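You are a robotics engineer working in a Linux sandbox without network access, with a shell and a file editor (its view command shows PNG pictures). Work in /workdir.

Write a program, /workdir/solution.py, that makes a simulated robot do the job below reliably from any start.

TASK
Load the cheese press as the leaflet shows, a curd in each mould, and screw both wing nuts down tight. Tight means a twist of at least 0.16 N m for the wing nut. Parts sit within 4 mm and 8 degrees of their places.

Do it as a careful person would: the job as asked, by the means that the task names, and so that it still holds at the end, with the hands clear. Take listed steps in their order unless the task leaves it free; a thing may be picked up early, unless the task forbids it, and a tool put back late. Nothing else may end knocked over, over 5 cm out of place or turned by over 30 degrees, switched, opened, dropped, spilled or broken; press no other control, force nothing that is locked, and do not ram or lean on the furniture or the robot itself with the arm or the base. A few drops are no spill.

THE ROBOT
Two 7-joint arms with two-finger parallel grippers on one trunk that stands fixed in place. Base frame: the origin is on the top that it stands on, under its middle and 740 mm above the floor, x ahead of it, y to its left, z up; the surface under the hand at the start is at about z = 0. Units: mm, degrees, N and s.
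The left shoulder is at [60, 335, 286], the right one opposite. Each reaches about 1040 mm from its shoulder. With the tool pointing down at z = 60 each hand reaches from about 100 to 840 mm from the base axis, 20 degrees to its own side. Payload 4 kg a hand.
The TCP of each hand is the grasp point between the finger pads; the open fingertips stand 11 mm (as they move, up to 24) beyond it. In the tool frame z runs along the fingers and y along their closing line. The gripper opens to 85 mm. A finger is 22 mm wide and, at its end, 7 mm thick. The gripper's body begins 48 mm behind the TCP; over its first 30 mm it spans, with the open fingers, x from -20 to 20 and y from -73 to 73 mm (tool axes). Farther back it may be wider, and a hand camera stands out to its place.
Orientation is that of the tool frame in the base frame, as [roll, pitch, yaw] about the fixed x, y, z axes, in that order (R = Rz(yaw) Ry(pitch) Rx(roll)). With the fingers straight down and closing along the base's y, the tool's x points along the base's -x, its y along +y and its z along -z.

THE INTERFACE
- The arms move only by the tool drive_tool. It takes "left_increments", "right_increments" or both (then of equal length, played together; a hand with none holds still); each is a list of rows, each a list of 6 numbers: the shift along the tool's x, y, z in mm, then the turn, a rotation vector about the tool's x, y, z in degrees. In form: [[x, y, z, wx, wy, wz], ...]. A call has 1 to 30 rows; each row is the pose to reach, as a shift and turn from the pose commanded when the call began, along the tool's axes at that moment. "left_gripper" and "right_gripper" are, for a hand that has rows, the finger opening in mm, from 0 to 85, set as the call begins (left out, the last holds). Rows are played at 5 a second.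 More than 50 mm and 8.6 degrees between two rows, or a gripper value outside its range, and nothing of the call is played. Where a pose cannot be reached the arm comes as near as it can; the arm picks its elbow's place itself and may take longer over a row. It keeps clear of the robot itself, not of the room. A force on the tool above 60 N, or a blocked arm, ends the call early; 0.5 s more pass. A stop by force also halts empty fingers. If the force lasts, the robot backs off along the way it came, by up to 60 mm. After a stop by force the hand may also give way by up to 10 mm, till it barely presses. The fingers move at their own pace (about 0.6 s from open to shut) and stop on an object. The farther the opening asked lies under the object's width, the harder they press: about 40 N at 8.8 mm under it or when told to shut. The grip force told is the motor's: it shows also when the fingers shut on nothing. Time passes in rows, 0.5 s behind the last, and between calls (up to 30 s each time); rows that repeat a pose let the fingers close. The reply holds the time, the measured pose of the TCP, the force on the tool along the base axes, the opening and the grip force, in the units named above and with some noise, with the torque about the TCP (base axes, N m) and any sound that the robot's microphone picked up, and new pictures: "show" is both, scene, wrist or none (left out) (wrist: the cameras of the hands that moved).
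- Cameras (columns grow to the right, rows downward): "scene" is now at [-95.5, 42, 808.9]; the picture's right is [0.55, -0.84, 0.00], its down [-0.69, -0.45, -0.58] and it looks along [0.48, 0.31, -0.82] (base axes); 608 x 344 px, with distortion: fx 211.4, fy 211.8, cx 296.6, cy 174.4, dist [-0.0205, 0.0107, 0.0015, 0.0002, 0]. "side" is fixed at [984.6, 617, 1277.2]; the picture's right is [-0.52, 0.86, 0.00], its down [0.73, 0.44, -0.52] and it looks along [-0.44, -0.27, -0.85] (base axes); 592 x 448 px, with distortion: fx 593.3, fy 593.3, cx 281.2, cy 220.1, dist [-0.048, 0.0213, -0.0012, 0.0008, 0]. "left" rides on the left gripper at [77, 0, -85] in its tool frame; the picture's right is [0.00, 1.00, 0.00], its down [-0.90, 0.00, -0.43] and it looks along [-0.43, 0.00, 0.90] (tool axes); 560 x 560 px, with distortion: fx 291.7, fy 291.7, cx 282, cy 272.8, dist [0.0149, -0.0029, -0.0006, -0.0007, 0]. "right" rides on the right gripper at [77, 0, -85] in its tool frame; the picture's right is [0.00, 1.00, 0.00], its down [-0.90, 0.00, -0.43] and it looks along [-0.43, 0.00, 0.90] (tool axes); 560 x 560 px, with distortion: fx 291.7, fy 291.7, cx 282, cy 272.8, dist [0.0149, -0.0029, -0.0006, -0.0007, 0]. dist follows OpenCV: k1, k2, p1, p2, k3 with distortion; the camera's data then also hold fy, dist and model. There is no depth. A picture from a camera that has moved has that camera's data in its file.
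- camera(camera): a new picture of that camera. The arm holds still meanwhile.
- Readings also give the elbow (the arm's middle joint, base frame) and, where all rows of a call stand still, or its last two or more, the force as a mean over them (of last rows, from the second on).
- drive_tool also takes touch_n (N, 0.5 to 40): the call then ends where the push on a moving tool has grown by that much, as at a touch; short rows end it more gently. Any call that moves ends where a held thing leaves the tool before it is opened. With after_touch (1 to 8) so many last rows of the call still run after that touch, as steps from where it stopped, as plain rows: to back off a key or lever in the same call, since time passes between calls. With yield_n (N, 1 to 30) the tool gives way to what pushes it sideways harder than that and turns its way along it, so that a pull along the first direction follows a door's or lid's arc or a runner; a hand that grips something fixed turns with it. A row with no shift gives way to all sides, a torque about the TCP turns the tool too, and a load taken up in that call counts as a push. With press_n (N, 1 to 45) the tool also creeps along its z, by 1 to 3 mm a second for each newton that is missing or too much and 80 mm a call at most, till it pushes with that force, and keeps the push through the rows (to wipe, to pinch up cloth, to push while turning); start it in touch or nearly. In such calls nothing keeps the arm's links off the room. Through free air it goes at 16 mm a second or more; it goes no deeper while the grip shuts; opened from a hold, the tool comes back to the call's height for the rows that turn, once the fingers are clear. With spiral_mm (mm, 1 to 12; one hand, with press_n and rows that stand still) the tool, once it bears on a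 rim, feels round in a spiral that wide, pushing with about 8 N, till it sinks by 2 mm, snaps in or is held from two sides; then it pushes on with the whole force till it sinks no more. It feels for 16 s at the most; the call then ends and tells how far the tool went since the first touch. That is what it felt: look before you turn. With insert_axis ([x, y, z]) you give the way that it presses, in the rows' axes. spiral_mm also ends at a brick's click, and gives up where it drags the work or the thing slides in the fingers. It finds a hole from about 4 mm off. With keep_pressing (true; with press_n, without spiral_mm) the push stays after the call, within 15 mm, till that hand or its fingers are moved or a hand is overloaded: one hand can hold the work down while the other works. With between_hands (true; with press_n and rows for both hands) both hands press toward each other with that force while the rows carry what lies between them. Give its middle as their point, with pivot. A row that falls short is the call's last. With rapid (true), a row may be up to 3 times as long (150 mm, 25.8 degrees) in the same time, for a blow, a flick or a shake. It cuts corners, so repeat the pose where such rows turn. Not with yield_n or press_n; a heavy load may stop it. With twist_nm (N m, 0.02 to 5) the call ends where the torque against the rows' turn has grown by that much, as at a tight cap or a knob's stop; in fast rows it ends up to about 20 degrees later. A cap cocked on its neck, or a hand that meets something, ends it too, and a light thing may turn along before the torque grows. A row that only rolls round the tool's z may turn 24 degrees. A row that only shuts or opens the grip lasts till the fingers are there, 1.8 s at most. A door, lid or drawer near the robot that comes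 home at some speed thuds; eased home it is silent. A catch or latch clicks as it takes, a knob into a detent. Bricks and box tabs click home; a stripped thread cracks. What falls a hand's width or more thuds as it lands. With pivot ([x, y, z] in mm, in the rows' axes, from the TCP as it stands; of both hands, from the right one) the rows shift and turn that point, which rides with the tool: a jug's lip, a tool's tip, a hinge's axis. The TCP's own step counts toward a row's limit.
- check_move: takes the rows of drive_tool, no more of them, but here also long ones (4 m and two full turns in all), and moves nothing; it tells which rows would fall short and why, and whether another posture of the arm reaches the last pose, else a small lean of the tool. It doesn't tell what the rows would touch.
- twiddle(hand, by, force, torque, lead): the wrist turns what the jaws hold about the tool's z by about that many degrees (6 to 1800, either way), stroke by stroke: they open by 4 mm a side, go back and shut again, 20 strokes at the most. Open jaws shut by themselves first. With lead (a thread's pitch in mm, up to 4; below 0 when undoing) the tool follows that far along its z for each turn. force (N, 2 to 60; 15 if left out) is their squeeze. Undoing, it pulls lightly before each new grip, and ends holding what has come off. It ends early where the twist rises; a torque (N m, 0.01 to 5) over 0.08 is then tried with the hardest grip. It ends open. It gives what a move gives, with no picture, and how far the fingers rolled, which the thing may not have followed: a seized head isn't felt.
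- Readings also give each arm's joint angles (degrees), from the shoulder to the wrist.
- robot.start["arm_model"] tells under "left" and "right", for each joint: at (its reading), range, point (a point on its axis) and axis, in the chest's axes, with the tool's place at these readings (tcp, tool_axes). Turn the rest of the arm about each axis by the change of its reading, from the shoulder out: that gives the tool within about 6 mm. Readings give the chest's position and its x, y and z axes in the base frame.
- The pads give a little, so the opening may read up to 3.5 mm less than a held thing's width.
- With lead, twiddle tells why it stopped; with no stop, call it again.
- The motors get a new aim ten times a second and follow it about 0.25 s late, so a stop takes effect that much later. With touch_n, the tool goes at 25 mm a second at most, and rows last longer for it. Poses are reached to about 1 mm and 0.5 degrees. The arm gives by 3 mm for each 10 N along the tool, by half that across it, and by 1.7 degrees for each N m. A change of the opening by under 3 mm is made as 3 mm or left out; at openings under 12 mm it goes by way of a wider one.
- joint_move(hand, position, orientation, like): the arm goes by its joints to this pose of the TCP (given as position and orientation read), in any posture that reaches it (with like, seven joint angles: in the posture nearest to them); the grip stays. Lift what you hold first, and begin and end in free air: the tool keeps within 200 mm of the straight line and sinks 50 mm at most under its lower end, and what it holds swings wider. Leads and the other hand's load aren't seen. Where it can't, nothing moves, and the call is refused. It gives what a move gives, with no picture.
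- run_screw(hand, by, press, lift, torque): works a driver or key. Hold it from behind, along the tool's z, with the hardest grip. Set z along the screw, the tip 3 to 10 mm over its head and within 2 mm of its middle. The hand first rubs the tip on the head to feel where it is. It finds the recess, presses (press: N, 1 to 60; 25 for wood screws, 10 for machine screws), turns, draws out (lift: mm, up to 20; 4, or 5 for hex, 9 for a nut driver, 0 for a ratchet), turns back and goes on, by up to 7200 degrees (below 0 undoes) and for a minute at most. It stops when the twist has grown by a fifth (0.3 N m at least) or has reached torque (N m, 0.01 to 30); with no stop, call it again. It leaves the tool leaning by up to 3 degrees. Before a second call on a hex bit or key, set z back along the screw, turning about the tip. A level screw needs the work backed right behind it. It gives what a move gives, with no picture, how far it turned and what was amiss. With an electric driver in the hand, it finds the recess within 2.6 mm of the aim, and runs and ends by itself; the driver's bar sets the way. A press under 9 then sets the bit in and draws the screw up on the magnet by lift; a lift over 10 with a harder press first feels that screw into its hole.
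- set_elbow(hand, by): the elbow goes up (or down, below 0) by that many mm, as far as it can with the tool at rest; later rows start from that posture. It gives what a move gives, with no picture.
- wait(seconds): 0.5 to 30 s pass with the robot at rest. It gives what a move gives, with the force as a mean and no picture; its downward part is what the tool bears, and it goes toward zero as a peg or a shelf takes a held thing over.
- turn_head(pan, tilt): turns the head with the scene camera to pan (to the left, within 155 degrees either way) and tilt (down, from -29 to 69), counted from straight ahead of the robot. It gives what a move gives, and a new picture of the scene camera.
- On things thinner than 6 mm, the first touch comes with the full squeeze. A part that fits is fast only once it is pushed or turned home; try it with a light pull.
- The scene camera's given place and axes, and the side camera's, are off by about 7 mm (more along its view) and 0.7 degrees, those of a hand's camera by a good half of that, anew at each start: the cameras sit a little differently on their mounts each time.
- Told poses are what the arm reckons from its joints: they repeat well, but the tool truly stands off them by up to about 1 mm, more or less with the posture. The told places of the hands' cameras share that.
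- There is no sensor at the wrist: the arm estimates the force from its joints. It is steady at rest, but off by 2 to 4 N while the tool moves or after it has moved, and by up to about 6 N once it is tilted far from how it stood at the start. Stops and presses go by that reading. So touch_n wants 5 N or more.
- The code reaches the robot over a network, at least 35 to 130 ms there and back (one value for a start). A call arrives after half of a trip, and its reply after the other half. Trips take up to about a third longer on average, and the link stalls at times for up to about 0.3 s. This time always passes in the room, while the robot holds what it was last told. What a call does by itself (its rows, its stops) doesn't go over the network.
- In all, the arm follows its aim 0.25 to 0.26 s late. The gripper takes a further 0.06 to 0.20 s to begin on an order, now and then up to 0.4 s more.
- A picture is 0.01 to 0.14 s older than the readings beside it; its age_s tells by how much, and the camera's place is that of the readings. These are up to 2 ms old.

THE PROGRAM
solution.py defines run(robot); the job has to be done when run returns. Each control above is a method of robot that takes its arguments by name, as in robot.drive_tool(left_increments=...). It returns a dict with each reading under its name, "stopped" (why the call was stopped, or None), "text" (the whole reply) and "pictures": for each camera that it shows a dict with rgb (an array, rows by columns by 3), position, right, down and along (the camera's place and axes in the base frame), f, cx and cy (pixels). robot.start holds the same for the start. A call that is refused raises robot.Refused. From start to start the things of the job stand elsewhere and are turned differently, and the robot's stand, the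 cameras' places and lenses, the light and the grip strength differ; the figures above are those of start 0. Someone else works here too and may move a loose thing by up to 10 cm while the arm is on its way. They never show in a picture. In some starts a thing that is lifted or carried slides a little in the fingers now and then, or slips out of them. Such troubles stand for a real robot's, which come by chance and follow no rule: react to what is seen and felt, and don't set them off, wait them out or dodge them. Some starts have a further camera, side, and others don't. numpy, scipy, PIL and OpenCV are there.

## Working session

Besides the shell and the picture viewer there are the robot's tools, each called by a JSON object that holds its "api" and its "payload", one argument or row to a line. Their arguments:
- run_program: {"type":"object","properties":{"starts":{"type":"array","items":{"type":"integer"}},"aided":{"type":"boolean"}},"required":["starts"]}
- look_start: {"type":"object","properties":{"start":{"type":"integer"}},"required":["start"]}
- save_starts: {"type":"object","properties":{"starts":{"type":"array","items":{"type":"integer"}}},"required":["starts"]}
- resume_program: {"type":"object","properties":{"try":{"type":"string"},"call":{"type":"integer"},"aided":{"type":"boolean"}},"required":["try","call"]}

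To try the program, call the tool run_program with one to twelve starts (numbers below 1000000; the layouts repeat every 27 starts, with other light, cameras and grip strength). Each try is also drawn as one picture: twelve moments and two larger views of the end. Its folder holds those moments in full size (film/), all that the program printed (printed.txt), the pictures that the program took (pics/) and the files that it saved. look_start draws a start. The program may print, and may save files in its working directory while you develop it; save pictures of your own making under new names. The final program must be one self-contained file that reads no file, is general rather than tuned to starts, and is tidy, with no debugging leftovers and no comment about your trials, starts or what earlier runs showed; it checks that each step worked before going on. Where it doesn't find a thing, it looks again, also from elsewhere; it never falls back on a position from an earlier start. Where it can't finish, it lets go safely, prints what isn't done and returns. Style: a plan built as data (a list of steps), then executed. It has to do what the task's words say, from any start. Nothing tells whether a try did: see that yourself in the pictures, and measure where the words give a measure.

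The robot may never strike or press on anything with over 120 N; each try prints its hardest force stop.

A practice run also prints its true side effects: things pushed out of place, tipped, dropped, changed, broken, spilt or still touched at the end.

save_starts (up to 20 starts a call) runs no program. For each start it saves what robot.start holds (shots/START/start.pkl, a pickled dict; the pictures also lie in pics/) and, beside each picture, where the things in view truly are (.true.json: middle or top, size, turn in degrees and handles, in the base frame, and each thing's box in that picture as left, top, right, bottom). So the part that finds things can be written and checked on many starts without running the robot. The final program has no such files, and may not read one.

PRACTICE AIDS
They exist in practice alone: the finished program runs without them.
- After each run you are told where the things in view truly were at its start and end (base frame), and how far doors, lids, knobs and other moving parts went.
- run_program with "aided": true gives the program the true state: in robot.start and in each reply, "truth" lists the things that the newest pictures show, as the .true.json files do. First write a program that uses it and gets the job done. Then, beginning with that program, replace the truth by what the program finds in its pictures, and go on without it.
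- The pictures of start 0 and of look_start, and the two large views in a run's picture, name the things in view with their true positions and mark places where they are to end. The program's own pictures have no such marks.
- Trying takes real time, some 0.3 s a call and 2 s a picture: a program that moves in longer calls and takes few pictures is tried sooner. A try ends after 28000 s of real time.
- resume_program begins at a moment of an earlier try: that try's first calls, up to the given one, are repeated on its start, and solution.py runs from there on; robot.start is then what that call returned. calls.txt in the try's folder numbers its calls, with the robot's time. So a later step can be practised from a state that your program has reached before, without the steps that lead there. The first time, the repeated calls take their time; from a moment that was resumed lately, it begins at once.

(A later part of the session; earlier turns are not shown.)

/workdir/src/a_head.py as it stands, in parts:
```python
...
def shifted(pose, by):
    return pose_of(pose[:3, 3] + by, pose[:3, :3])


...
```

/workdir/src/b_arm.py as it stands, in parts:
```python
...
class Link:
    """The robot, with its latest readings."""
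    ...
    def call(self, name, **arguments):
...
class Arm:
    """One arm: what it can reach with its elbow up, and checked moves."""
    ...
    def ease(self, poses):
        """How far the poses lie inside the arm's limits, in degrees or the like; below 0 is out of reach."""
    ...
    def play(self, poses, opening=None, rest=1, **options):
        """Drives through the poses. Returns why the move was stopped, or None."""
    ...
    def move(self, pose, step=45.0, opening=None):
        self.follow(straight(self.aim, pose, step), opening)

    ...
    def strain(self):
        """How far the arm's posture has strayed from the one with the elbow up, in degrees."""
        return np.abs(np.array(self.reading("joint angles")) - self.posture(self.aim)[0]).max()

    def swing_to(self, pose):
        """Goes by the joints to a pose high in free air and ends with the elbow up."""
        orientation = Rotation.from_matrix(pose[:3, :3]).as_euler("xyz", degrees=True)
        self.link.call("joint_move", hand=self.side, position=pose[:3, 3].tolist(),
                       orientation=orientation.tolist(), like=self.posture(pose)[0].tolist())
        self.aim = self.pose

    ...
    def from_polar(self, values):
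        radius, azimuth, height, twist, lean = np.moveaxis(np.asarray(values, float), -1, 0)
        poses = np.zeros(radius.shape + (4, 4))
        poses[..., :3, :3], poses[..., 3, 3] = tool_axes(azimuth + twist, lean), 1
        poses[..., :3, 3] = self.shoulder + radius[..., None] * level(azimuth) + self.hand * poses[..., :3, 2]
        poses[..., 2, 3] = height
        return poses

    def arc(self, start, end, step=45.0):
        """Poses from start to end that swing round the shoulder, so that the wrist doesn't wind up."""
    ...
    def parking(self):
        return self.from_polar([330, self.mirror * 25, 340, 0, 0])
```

```bash
cd /workdir && cat cam.py mont.py lay2.py; ls runs; ls runs/018_start0 runs/018_start0/pics; cat shots/0/pics/000_scene.true.json | head -c 3000
```

```text
import json,cv2,numpy as np
class C:
    def __init__(s,f):
        d=json.load(open(f.replace('.png','.json'))); s.d=d; s.im=cv2.imread(f)
        s.p=np.array(d['position']); R=np.array([d['right'],d['down'],d['along']]); u,_,vt=np.linalg.svd(R); s.R=u@vt
        s.K=np.array([[d['f'],0,d['cx']],[0,d.get('fy',d['f']),d['cy']],[0,0,1]]); s.k=np.array(d['dist'],float)
    def proj(s,P):
        P=np.asarray(P,float); sh=P.shape[:-1]; c=(P.reshape(-1,3)-s.p)@s.R.T; x,y=c[:,0]/c[:,2],c[:,1]/c[:,2]
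        k1,k2,p1,p2,k3=s.k; r=x*x+y*y; g=1+r*(k1+r*(k2+r*k3))
        xd=x*g+2*p1*x*y+p2*(r+2*x*x); yd=y*g+p1*(r+2*y*y)+2*p2*x*y
        return np.c_[xd*s.K[0,0]+s.K[0,2],yd*s.K[1,1]+s.K[1,2]].reshape(sh+(2,))
    def ray(s,uv):
        n=cv2.undistortPoints(np.array(uv,float).reshape(-1,1,2),s.K,s.k).reshape(-1,2); return np.c_[n,np.ones(len(n))]@s.R
    def at(s,uv,z):
        r=s.ray(uv); return s.p+r*((z-s.p[2])/r[:,2])[:,None]
    def ortho(s,c,yaw,w,h,res,grid=10,ax=None):
        a=np.radians(yaw); ex=np.array([np.cos(a),np.sin(a),0]); ey=np.array([np.sin(a),-np.cos(a),0])
        if ax is not None: ex,ey=map(np.array,ax)
        X,Y=np.meshgrid(np.arange(-w/2,w/2,res),np.arange(-h/2,h/2,res))
        uv=s.proj(np.array(c,float)+X[...,None]*ex+Y[...,None]*ey).astype(np.float32)
        o=cv2.remap(s.im,uv[...,0],uv[...,1],cv2.INTER_CUBIC)
        if grid:
            for x in np.arange(-(w/2//grid)*grid,w/2,grid):
                for y in np.arange(-(h/2//grid)*grid,h/2,grid):
                    cv2.circle(o,(int(round((x+w/2)/res)),int(round((y+h/2)/res))),1 if (x or y) else 3,(0,0,255),-1)
        return o
def hcat(ims):
    h=max(i.shape[0] for i in ims); return np.hstack([np.pad(i,((0,h-i.shape[0]),(0,4),(0,0))) for i in ims])
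def vcat(ims):
    w=max(i.shape[1] for i in ims); return np.vstack([np.pad(i,((0,4),(0,w-i.shape[1]),(0,0))) for i in ims])
import sys,cv2,numpy as np
out=sys.argv[1];cols=int(sys.argv[2]);sc=float(sys.argv[3]);fs=sys.argv[4:]
ims=[cv2.imread(f) for f in fs]
ims=[cv2.resize(i,None,fx=sc,fy=sc,interpolation=cv2.INTER_CUBIC if sc>1 else cv2.INTER_AREA) for i in ims]
h=max(i.shape[0] for i in ims);w=max(i.shape[1] for i in ims)
rows=(len(ims)+cols-1)//cols
M=np.zeros((rows*h,cols*w,3),np.uint8)
for k,i in enumerate(ims):
    M[k//cols*h:k//cols*h+i.shape[0],k%cols*w:k%cols*w+i.shape[1]]=i
    cv2.putText(M,'/'.join(fs[k].split('/')[-3::2])[-30:],(k%cols*w+2,k//cols*h+12),0,0.45,(0,255,255),1)
cv2.imwrite(out,M)
import json,glob,pickle,sys
ab={'cheese follower':'F','cheese mould':'M','cheese press base':'BASE','coil spring':'S','fresh curd':'C','leaflet':'L','pressing bar':'BAR','thick washer':'W','whey tray':'T','wing nut':'N','slate board':'slate'}
for s in sorted(map(int,[p.split('/')[1] for p in glob.glob('shots/*')])):
    if len(sys.argv)>1 and str(s) not in sys.argv[1:]: continue
    st=pickle.load(open(f'shots/{s}/start.pkl','rb'))
    T={}
    for f in glob.glob(f'shots/{s}/pics/*.true.json'):
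        for t in json.load(open(f))['things']:
            T[(t['name'],tuple(t['centre']))]=t
    o=[]
    for k in sorted(T):
        t=T[k];n=ab.get(t['name'],t['name']);c=[int(v) for v in t['centre']]
        x=f"{n}({c[0]},{c[1]},{c[2]})"
        if n in('BASE','BAR','T','L'): x+=f"y{t['yaw']:.0f}"
        if t['tilt'] and not (n=='N' and t['tilt']==90): x+=f"t{t['tilt']}"
        if n=='N' and t['tilt']!=90: x+='!'
        o.append(x)
    print(s,len(st['pictures']),' '.join(o))
002_start1
004_start1
005_start1
006_start1
007_start1
008_start1
009_start1
010_start1
011_start1
012_start1
013_start1
014_start1
015_start1
016_start1
017_start1
018_start0
018_start18
018_start5
runs/018_start0:
calls.txt
film
film.png
pics
printed.txt
solution.py
survey.json

runs/018_start0/pics:
000_left.json
000_left.png
000_right.json
000_right.png
000_scene.json
000_scene.png
000_side.json
000_side.png
009_left.json
009_left.png
012_left.json
012_left.png
016_left.json
016_left.png
019_left.json
019_left.png
022_left.json
022_left.png
026_left.json
026_left.png
029_left.json
029_left.png
033_left.json
033_left.png
036_left.json
036_left.png
041_left.json
041_left.png
044_left.json
044_left.png
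049_right.json
049_right.png
052_right.json
052_right.png
056_right.json
056_right.png
059_right.json
059_right.png
062_right.json
062_right.png
066_right.json
066_right.png
069_right.json
069_right.png
072_right.json
072_right.png
076_right.json
076_right.png
081_right.json
081_right.png
084_right.json
084_right.png
{"time_s": 0.0, "things": [{"name": "cheese press base", "centre": [289.0, 248.0, 109.0], "size": [280.0, 140.0, 217.0], "yaw": -82.0, "tilt": 0, "foot_top_z": [0.0, 217.0], "box": [270, 160, 345, 228]}, {"name": "whey tray", "centre": [184.0, 608.0, 10.0], "size": [170.0, 90.0, 20.0], "yaw": 105.0, "tilt": 0, "foot_top_z": [0.0, 20.0], "box": [208, 166, 250, 187]}, {"name": "pressing bar", "centre": [280.0, -46.0, 10.0], "size": [260.0, 36.0, 20.0], "yaw": -79.0, "tilt": 0, "foot_top_z": [0.0, 20.0], "box": [337, 222, 409, 257]}, {"name": "cheese mould", "centre": [161.0, 226.0, 35.0], "size": [58.0, 58.0, 70.0], "yaw": -164.0, "tilt": 0, "foot_top_z": [0.0, 70.0], "box": [288, 213, 303, 234]}, {"name": "fresh curd", "centre": [296.0, 631.0, 27.0], "size": [48.0, 48.0, 54.0], "yaw": -3.0, "tilt": 0, "foot_top_z": [0.0, 54.0]}, {"name": "cheese follower", "centre": [558.0, 432.0, 22.0], "size": [50.0, 50.0, 44.0], "yaw": -135.0, "tilt": 0, "foot_top_z": [0.0, 44.0], "box": [300, 138, 310, 149]}, {"name": "coil spring", "centre": [374.0, 78.0, 20.0], "size": [19.0, 19.0, 40.0], "yaw": 10.0, "tilt": 0, "foot_top_z": [0.0, 40.0], "box": [350, 199, 356, 207]}, {"name": "thick washer", "centre": [429.0, 92.0, 4.0], "size": [28.0, 27.0, 8.0], "yaw": 111.0, "tilt": 0, "foot_top_z": [0.0, 8.0], "box": [351, 191, 358, 197]}, {"name": "cheese mould", "centre": [371.0, 733.0, 35.0], "size": [58.0, 58.0, 70.0], "yaw": 138.0, "tilt": 0, "foot_top_z": [0.0, 70.0]}, {"name":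 "fresh curd", "centre": [581.0, 591.0, 27.0], "size": [48.0, 48.0, 54.0], "yaw": -85.0, "tilt": 0, "foot_top_z": [0.0, 54.0], "box": [277, 121, 287, 134]}, {"name": "cheese follower", "centre": [447.0, 259.0, 22.0], "size": [50.0, 50.0, 44.0], "yaw": 43.0, "tilt": 0, "foot_top_z": [0.0, 44.0], "box": [318, 167, 329, 179]}, {"name": "coil spring", "centre": [381.0, 343.0, 20.0], "size": [19.0, 19.0, 40.0], "yaw": -25.0, "tilt": 0, "foot_top_z": [0.0, 40.0], "box": [298, 170, 302, 178]}, {"name": "thick washer", "centre": [120.0, 140.0, 4.0], "size": [28.0, 27.0, 8.0], "yaw": 52.0, "tilt": 0, "foot_top_z": [0.0, 8.0], "box": [305, 244, 312, 252]}, {"name": "wing nut", "centre": [108.0, 36.0, 10.0], "size": [48.0, 19.0, 24.0], "yaw": -127.0, "tilt": 90, "foot_top_z": [0.0, 19.0], "box": [327, 260, 337, 273]}, {"name": "wing nut", "centre": [374.0, -210.0, 10.0], "size": [48.0, 19.0, 24.0], "yaw": 133.0, "tilt": 90, "foot_top_z": [0.0, 19.0], "box": [415, 237, 428, 245]}, {"name": "slate board", "centre": [408.0, 560.0, 4.0], "size": [160.0, 80.0, 8.0], "yaw": -81.0, "tilt": 0, "foot_top_z": [0.0, 8.0], "box": [254, 144, 285, 164]}]}
```

View /workdir/start0/pics/000_scene.png

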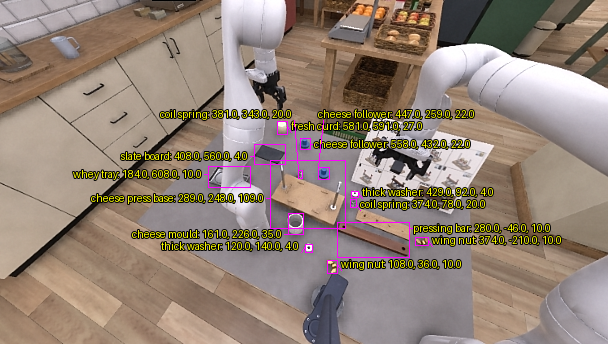

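```bash
cd /workdir && python mont.py v/sv0.png 6 0.45 $(ls runs/018_start0/pics/0[0-9][0-9]_{left,right}.png | grep -v 000_) && python lay2.py
```

```text
0 4 F(447,259,22) F(558,432,22) M(161,226,35) M(371,733,35) BASE(289,248,109)y-82 S(374,78,20) S(381,343,20) C(296,631,27) C(581,591,27) BAR(280,-46,10)y-79 slate(408,560,4) W(120,140,4) W(429,92,4) T(184,608,10)y105 N(108,36,10) N(374,-210,10)
1 4 F(406,434,22) F(613,6,22) M(285,444,35) M(456,-1,35) BASE(315,-86,109)y-99 S(276,-525,9)t90 S(358,-315,20) C(413,177,27) C(531,-89,27) L(562,-422,133)y-98 BAR(226,-404,10)y-99 W(148,-190,4) W(162,-258,4) T(134,163,10)y-109 N(419,-305,10) N(419,-221,10)
2 4 F(166,281,22) F(285,285,22) M(213,496,35) M(669,225,35) BASE(344,-106,109)y-179 S(305,-250,20) S(405,-503,20) C(330,381,27) C(524,427,27) L(646,-322,133)y-85 BAR(263,-373,10)y-87 W(325,-459,4) W(442,-278,4) T(213,117,10)y-154 N(464,-359,10) N(466,-209,10)
3 4 F(381,367,22) F(514,206,22) M(322,632,35) M(387,482,35) BASE(318,122,109)y77 S(120,-111,20) S(400,-290,20) C(161,350,27) C(591,444,27) BAR(254,-272,10)y85 slate(486,433,4) W(57,-92,4) W(88,-7,4) T(281,419,10)y-92 N(248,-72,10) N(457,119,10)
4 4 F(432,-8,22) F(572,59,22) M(370,272,35) M(429,431,35) BASE(285,55,109)y-101 S(167,58,20) S(292,-274,20) C(281,308,27) C(466,105,27) BAR(31,-127,10)y178 slate(506,308,4) W(250,-210,8)t19 W(289,-423,4) T(283,457,10)y81 N(329,-160,10) N(367,-95,10)
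5 4 F(422,0,22) F(492,150,22) M(17,112,35) M(128,19,35) BASE(550,-134,109)y91 S(396,-168,20) S(784,-95,20) C(253,108,35) C(438,257,27) BAR(793,-164,10)y7 slate(201,123,4) W(698,-26,12) W(708,-261,4) T(202,-196,10)y145 N(796,20,10) N(994,-93,10)
6 4 F(406,304,22) F(457,-10,22) M(200,188,35) M(584,213,35) BASE(318,-13,109)y-91 S(156,-169,20) S(218,-466,20) C(446,448,27) C(540,79,27) BAR(150,-352,10)y89 slate(495,253,4) W(224,-183,4) W(340,-311,12) T(282,394,10)y-95 N(479,-158,10) N(507,-81,10)
7 4 F(366,276,22) F(472,64,22) M(86,144,35) M(219,43,35) BASE(552,-160,109)y-164 S(521,197,20) S(554,119,20) C(275,330,27) C(377,29,27) BAR(804,-233,10)y74 slate(231,146,4) W(619,25,4) W(885,83,4) T(182,-161,10)y64 N(771,127,10) N(781,70,10)
8 4 F(383,417,22) F(575,247,22) M(506,673,35) M(624,488,35) BASE(292,203,109)y-96 S(59,92,20) S(340,-272,20) C(429,190,27) C(453,273,27) L(570,-107,133)y-96 BAR(208,-101,10)y-90 W(85,202,4) W(401,-241,4) T(220,533,10)y9 N(155,177,10) N(373,-158,10)
9 4 F(491,-62,22) F(532,42,22) M(173,306,35) M(386,207,35) BASE(261,-180,109)y-93 S(413,-129,20) S(542,-597,20) C(323,368,27) C(526,261,35) BAR(355,-496,10)y-78 slate(505,193,4) W(499,-535,9)t22 W(609,-525,4) T(214,102,10)y102 N(213,-426,10) N(518,-291,10)
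10 4 F(352,78,22) F(616,-21,22) M(111,-111,35) M(381,167,35) BASE(326,-154,109)y-76 S(386,-538,28) S(503,-24,20) C(482,-111,27) C(598,146,27) BAR(224,-598,10)y69 slate(475,108,4) W(182,-329,4) W(453,-359,4) T(161,142,10)y33 N(384,-657,10) N(447,-575,10)
11 4 F(247,44,22) F(457,115,22) M(45,133,35) M(86,-49,35) BASE(525,-132,109)y-108 S(666,-21,20) S(813,1,20) C(312,-262,27) C(535,99,27) BAR(815,-207,10)y-16 slate(240,135,4) W(652,-241,4) W(761,-104,12) T(246,-74,10)y-13 N(786,-338,10) N(957,-110,10)
12 4 F(493,212,22) F(592,240,22) M(363,639,35) M(485,599,35) BASE(309,162,109)y-107 S(169,-92,28) S(479,119,20) C(592,549,27) C(630,333,27) BAR(77,-137,10)y81 slate(518,420,4) W(131,121,4) W(308,-223,4) T(282,474,10)y2 N(341,-151,10) N(404,-15,10)
13 4 F(156,99,22) F(213,394,22) M(360,522,35) M(508,331,35) BASE(317,182,109)y-87 S(452,125,20) S(455,69,20) C(359,403,27) C(471,214,27) L(596,-133,133)y-88 BAR(273,-132,10)y-88 W(192,-124,4) W(469,-195,4) T(145,515,10)y164 N(84,-10,10) N(422,-144,10)
14 4 F(95,-63,22) F(497,-98,22) M(218,344,35) M(498,23,35) BASE(265,-132,109)y-79 S(297,-309,20) S(506,-602,20) C(291,110,27) C(344,308,27) BAR(228,-554,10)y-100 slate(372,168,4) W(325,-537,8)t18 W(433,-440,4) T(86,164,10)y23 N(444,-525,10) N(464,-362,10)
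15 4 F(453,-6,22) F(477,-84,22) M(256,321,35) M(358,139,35) BASE(333,-115,109)y-84 S(458,-344,20) S(509,-194,20) C(467,390,27) C(612,57,27) L(671,-344,133)y-83 BAR(304,-446,10)y110 W(173,-444,4) W(418,-536,11)t33 T(118,147,10)y93 N(166,-197,10) N(520,-408,10)
16 4 F(187,147,22) F(511,433,22) M(265,574,35) M(430,526,35) BASE(338,130,109)y-104 S(465,46,20) S(552,14,20) C(530,139,27) C(573,301,35) peg board(290,-180,12) BAR(215,-190,10)y-103 W(94,-204,4) W(158,65,4) T(336,411,10)y-3 N(335,-330,10) N(409,-100,10)
17 4 F(201,-69,22) F(571,-227,22) M(426,290,35) M(461,183,35) BASE(367,-173,109)y-79 S(203,-175,20) S(228,-332,20) C(399,87,27) C(628,103,27) L(643,-501,133)y-86 BAR(324,-533,10)y-82 W(459,-468,4) W(545,-153,4) T(184,127,10)y-130 N(153,-305,10) N(468,-642,10)
18 4 F(451,277,22) F(528,129,22) M(275,619,35) M(404,523,35) BASE(267,216,109)y104 S(171,7,20) S(363,23,20) C(552,385,33)t20 C(644,504,31)t12 peg board(327,-119,12) BAR(240,-152,10)y-93 W(396,-294,4) W(433,156,4) T(203,460,10)y179 N(406,-38,10) N(422,100,10)
19 4 F(271,473,22) F(391,246,22) M(30,224,35) M(318,739,35) BASE(253,247,109)y-77 S(124,101,20) S(153,64,20) C(384,665,27) C(415,384,27) peg board(334,-44,12) BAR(253,-71,10)y-78 W(308,-74,10)t30 W(418,99,4) T(93,548,10)y31 N(91,-71,10) N(446,17,10)
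20 4 F(490,222,22) F(509,36,22) M(428,429,35) M(431,531,35) BASE(315,147,109)y-110 S(159,65,20) S(273,-323,20) C(350,625,27) C(666,161,27) BAR(179,-142,10)y-101 slate(538,401,4) W(275,-234,12) W(324,-270,4) T(258,483,10)y151 N(92,126,10) N(417,11,10)
21 4 F(174,148,22) F(294,303,22) M(361,713,35) M(602,476,35) BASE(493,189,109)y7 S(398,-317,20) S(452,23,20) C(254,646,27) C(394,367,27) BAR(145,-127,10)y-64 slate(494,473,4) W(422,-191,4) W(430,-54,4) T(245,504,10)y-177 N(257,87,10) N(494,-158,10)
22 4 F(412,-11,22) F(489,55,22) M(237,276,35) M(364,352,35) BASE(248,-103,109)y-83 S(413,-163,20) S(509,-571,20) C(478,322,27) C(580,136,27) BAR(324,-476,10)y99 slate(438,184,4) W(366,-284,4) W(413,-396,12) T(212,154,10)y-168 N(210,-341,10) N(488,-229,10)
23 4 F(551,207,22) F(591,-55,22) M(247,323,35) M(329,363,35) BASE(257,-141,109)y-68 S(316,-324,20) S(479,-320,20) C(478,-81,27) C(560,92,27) L(657,-351,133)y-81 BAR(247,-472,10)y-100 W(440,-248,4) W(508,-588,4) T(221,122,10)y46 N(458,-375,10) N(477,-484,10)
24 4 F(28,-126,22) F(544,-133,22) M(301,42,35) M(438,332,35) BASE(276,-171,109)y-93 S(323,-511,28) S(388,-353,20) C(407,-122,27) C(465,-20,35) L(543,-461,133)y-90 BAR(72,-440,10)y-15 W(393,-584,4) W(413,-489,4) T(126,151,10)y-134 N(102,-195,10) N(389,-251,10)
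25 4 F(96,-41,22) F(504,258,22) M(37,154,35) M(255,549,35) BASE(316,83,109)y16 S(216,-53,20) S(456,-6,20) C(374,466,27) C(489,396,27) BAR(312,-327,10)y-81 slate(364,333,4) W(400,-175,4) W(459,-307,4) T(215,314,10)y-53 N(67,-187,10) N(568,31,10)
26 4 F(361,216,22) F(430,-8,22) M(107,83,35) M(531,39,35) BASE(349,-248,109)y166 S(586,-156,20) S(638,-153,20) C(18,-113,27) C(74,204,27) peg board(667,-320,12) BAR(655,-411,10)y-35 W(686,-179,4) W(828,-341,4) T(125,-188,10)y-124 N(380,-70,10) N(571,-429,10)
```

View /workdir/v/sv0.png

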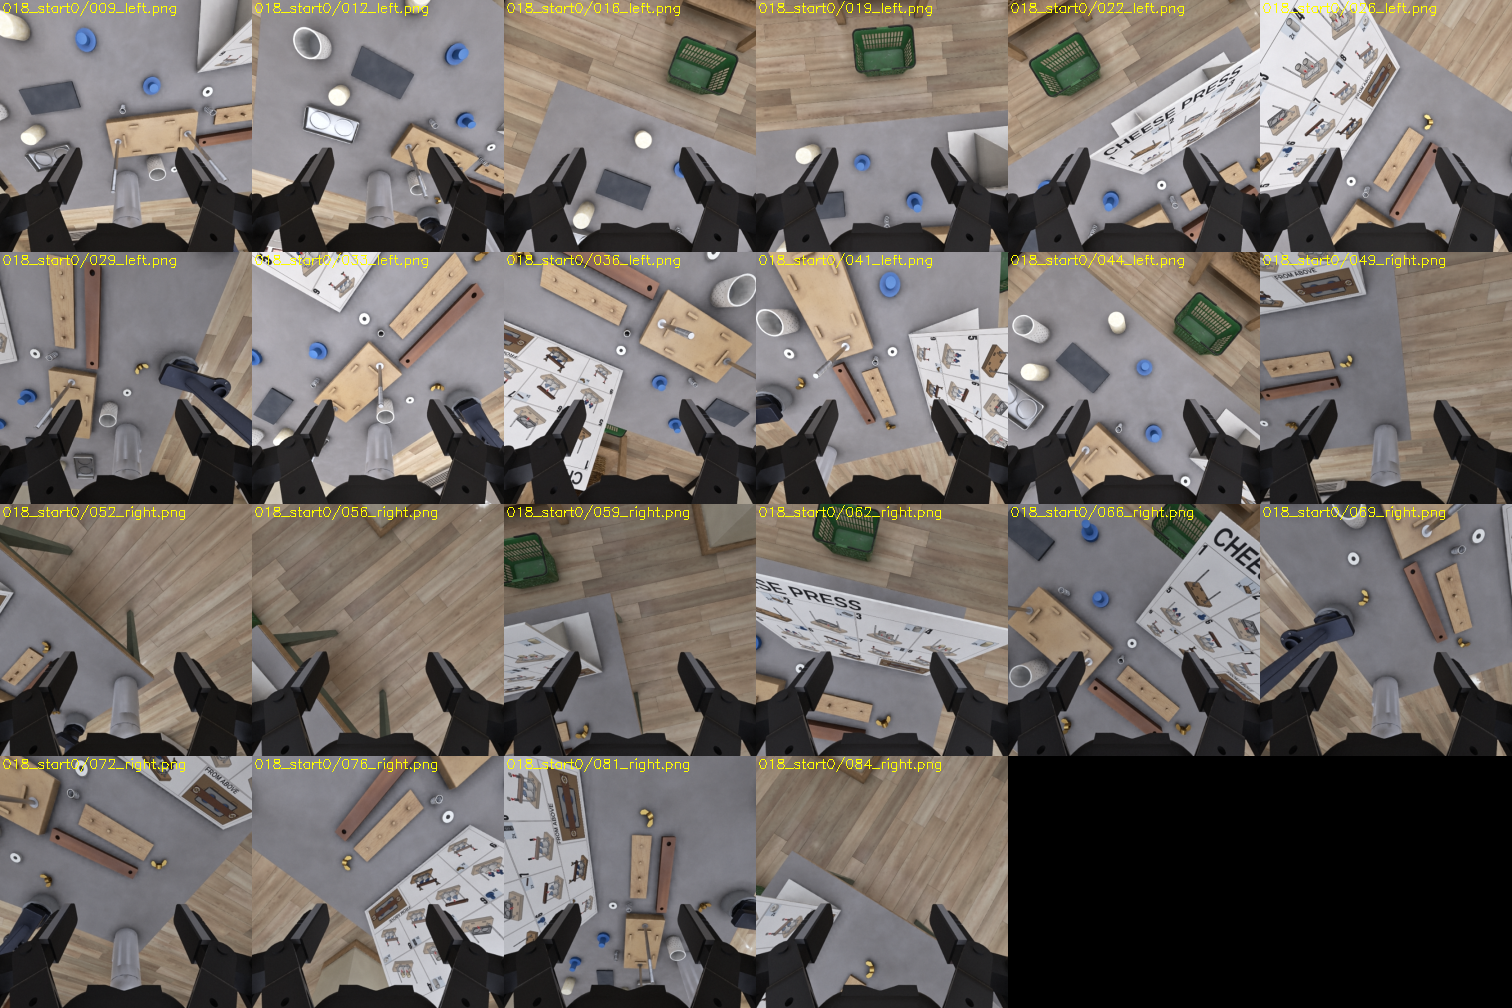

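```bash
cd /workdir && python - <<'E'
import json,glob,pickle,numpy as np
far=[]
for s in range(27):
    T=[t for f in glob.glob(f'shots/{s}/pics/*.true.json') for t in json.load(open(f))['things']]
    b=[t for t in T if 'base' in t['name']][0]
    if max(t['centre'][0] for t in T if t['name']!='leaflet')>700: far.append((s,b['centre'][:2]))
print(far)
st=pickle.load(open('shots/0/start.pkl','rb')); print(st.keys()); print({k:v for k,v in st['pictures']['left'].items() if k!='rgb'})
E
cat > t_survey.py <<'E'

import json
def run(robot):
    link=Link(robot); arms=[Arm(link,s) for s in('left','right')]
    T={}; meta=[]
    def note(rep):
        for t in rep.get('truth',[]): T[t['name'],tuple(t['centre'])]=t
    note(robot.start)
    for a in arms:
        a.move(shifted(a.aim,[0,0,max(0,370-a.aim[2,3])]))
        a.swing_to(a.parking())
    note(link.call('turn_head',pan=0,tilt=60))
    far=max(t['centre'][0] for t in T.values() if t['name']!='leaflet')>700
    for a in arms:
        V=[(380,-35,0,0),(400,-30,-70,15),(470,-30,0,25),(470,-4,0,25),(470,22,0,25)]+[(560,0,0,40),(560,25,0,40)]*int(far)+[(450,48,0,25),(380,68,0,0),(400,35,110,0),(380,38,0,0),(400,35,-100,0),(380,0,0,0)]
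        for r,b,ph,l in V:
            p=a.from_polar([r,-a.mirror*b,315,-a.mirror*ph,l]); path=a.arc(a.aim,p)
            s=a.play(path,rest=2)
            rep=link.call('camera',camera=a.side); note(rep)
            meta.append({k:v for k,v in link.reply.items() if k not in('pictures','truth','text')})
            if s or a.strain()>45: print(a.side,(r,b,ph,l),s,round(a.strain()),round(float(a.ease(p))))
        a.play(a.arc(a.aim,a.parking()))
    json.dump({'truth':list(T.values()),'meta':meta,'start':{k:v for k,v in robot.start.items() if k not in('pictures','truth','text')}},open('survey.json','w'))
E
cat src/a_head.py src/b_arm.py t_survey.py > solution.py
```

```text
[(5, [550.0, -134.0]), (7, [552.0, -160.0]), (11, [525.0, -132.0]), (26, [349.0, -248.0])]
dict_keys(['stopped', 'text', 'time', 'left_position', 'left_orientation', 'left_ft_force', 'left_wrist_torque', 'left_gripper_width', 'left_grasp_force', 'left_joint angles', 'left_elbow', 'right_position', 'right_orientation', 'right_ft_force', 'right_wrist_torque', 'right_gripper_width', 'right_grasp_force', 'right_joint angles', 'right_elbow', 'chest position', 'chest axes', 'head pan, tilt', 'pictures', 'arm_model'])
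{'position': array([386.4, 544.5, 354.7]), 'right': array([ 1.8e-03,  1.0e+00, -7.0e-04]), 'down': array([ 0.9029, -0.0014,  0.4299]), 'along': array([ 0.4299, -0.0014, -0.9029]), 'f': 291.7, 'cx': 282.0, 'cy': 272.8, 'fy': 291.7, 'dist': array([ 0.0149, -0.0029, -0.0006, -0.0007,  0.    ]), 'model': 'radial', 'age_s': 0.05}
```

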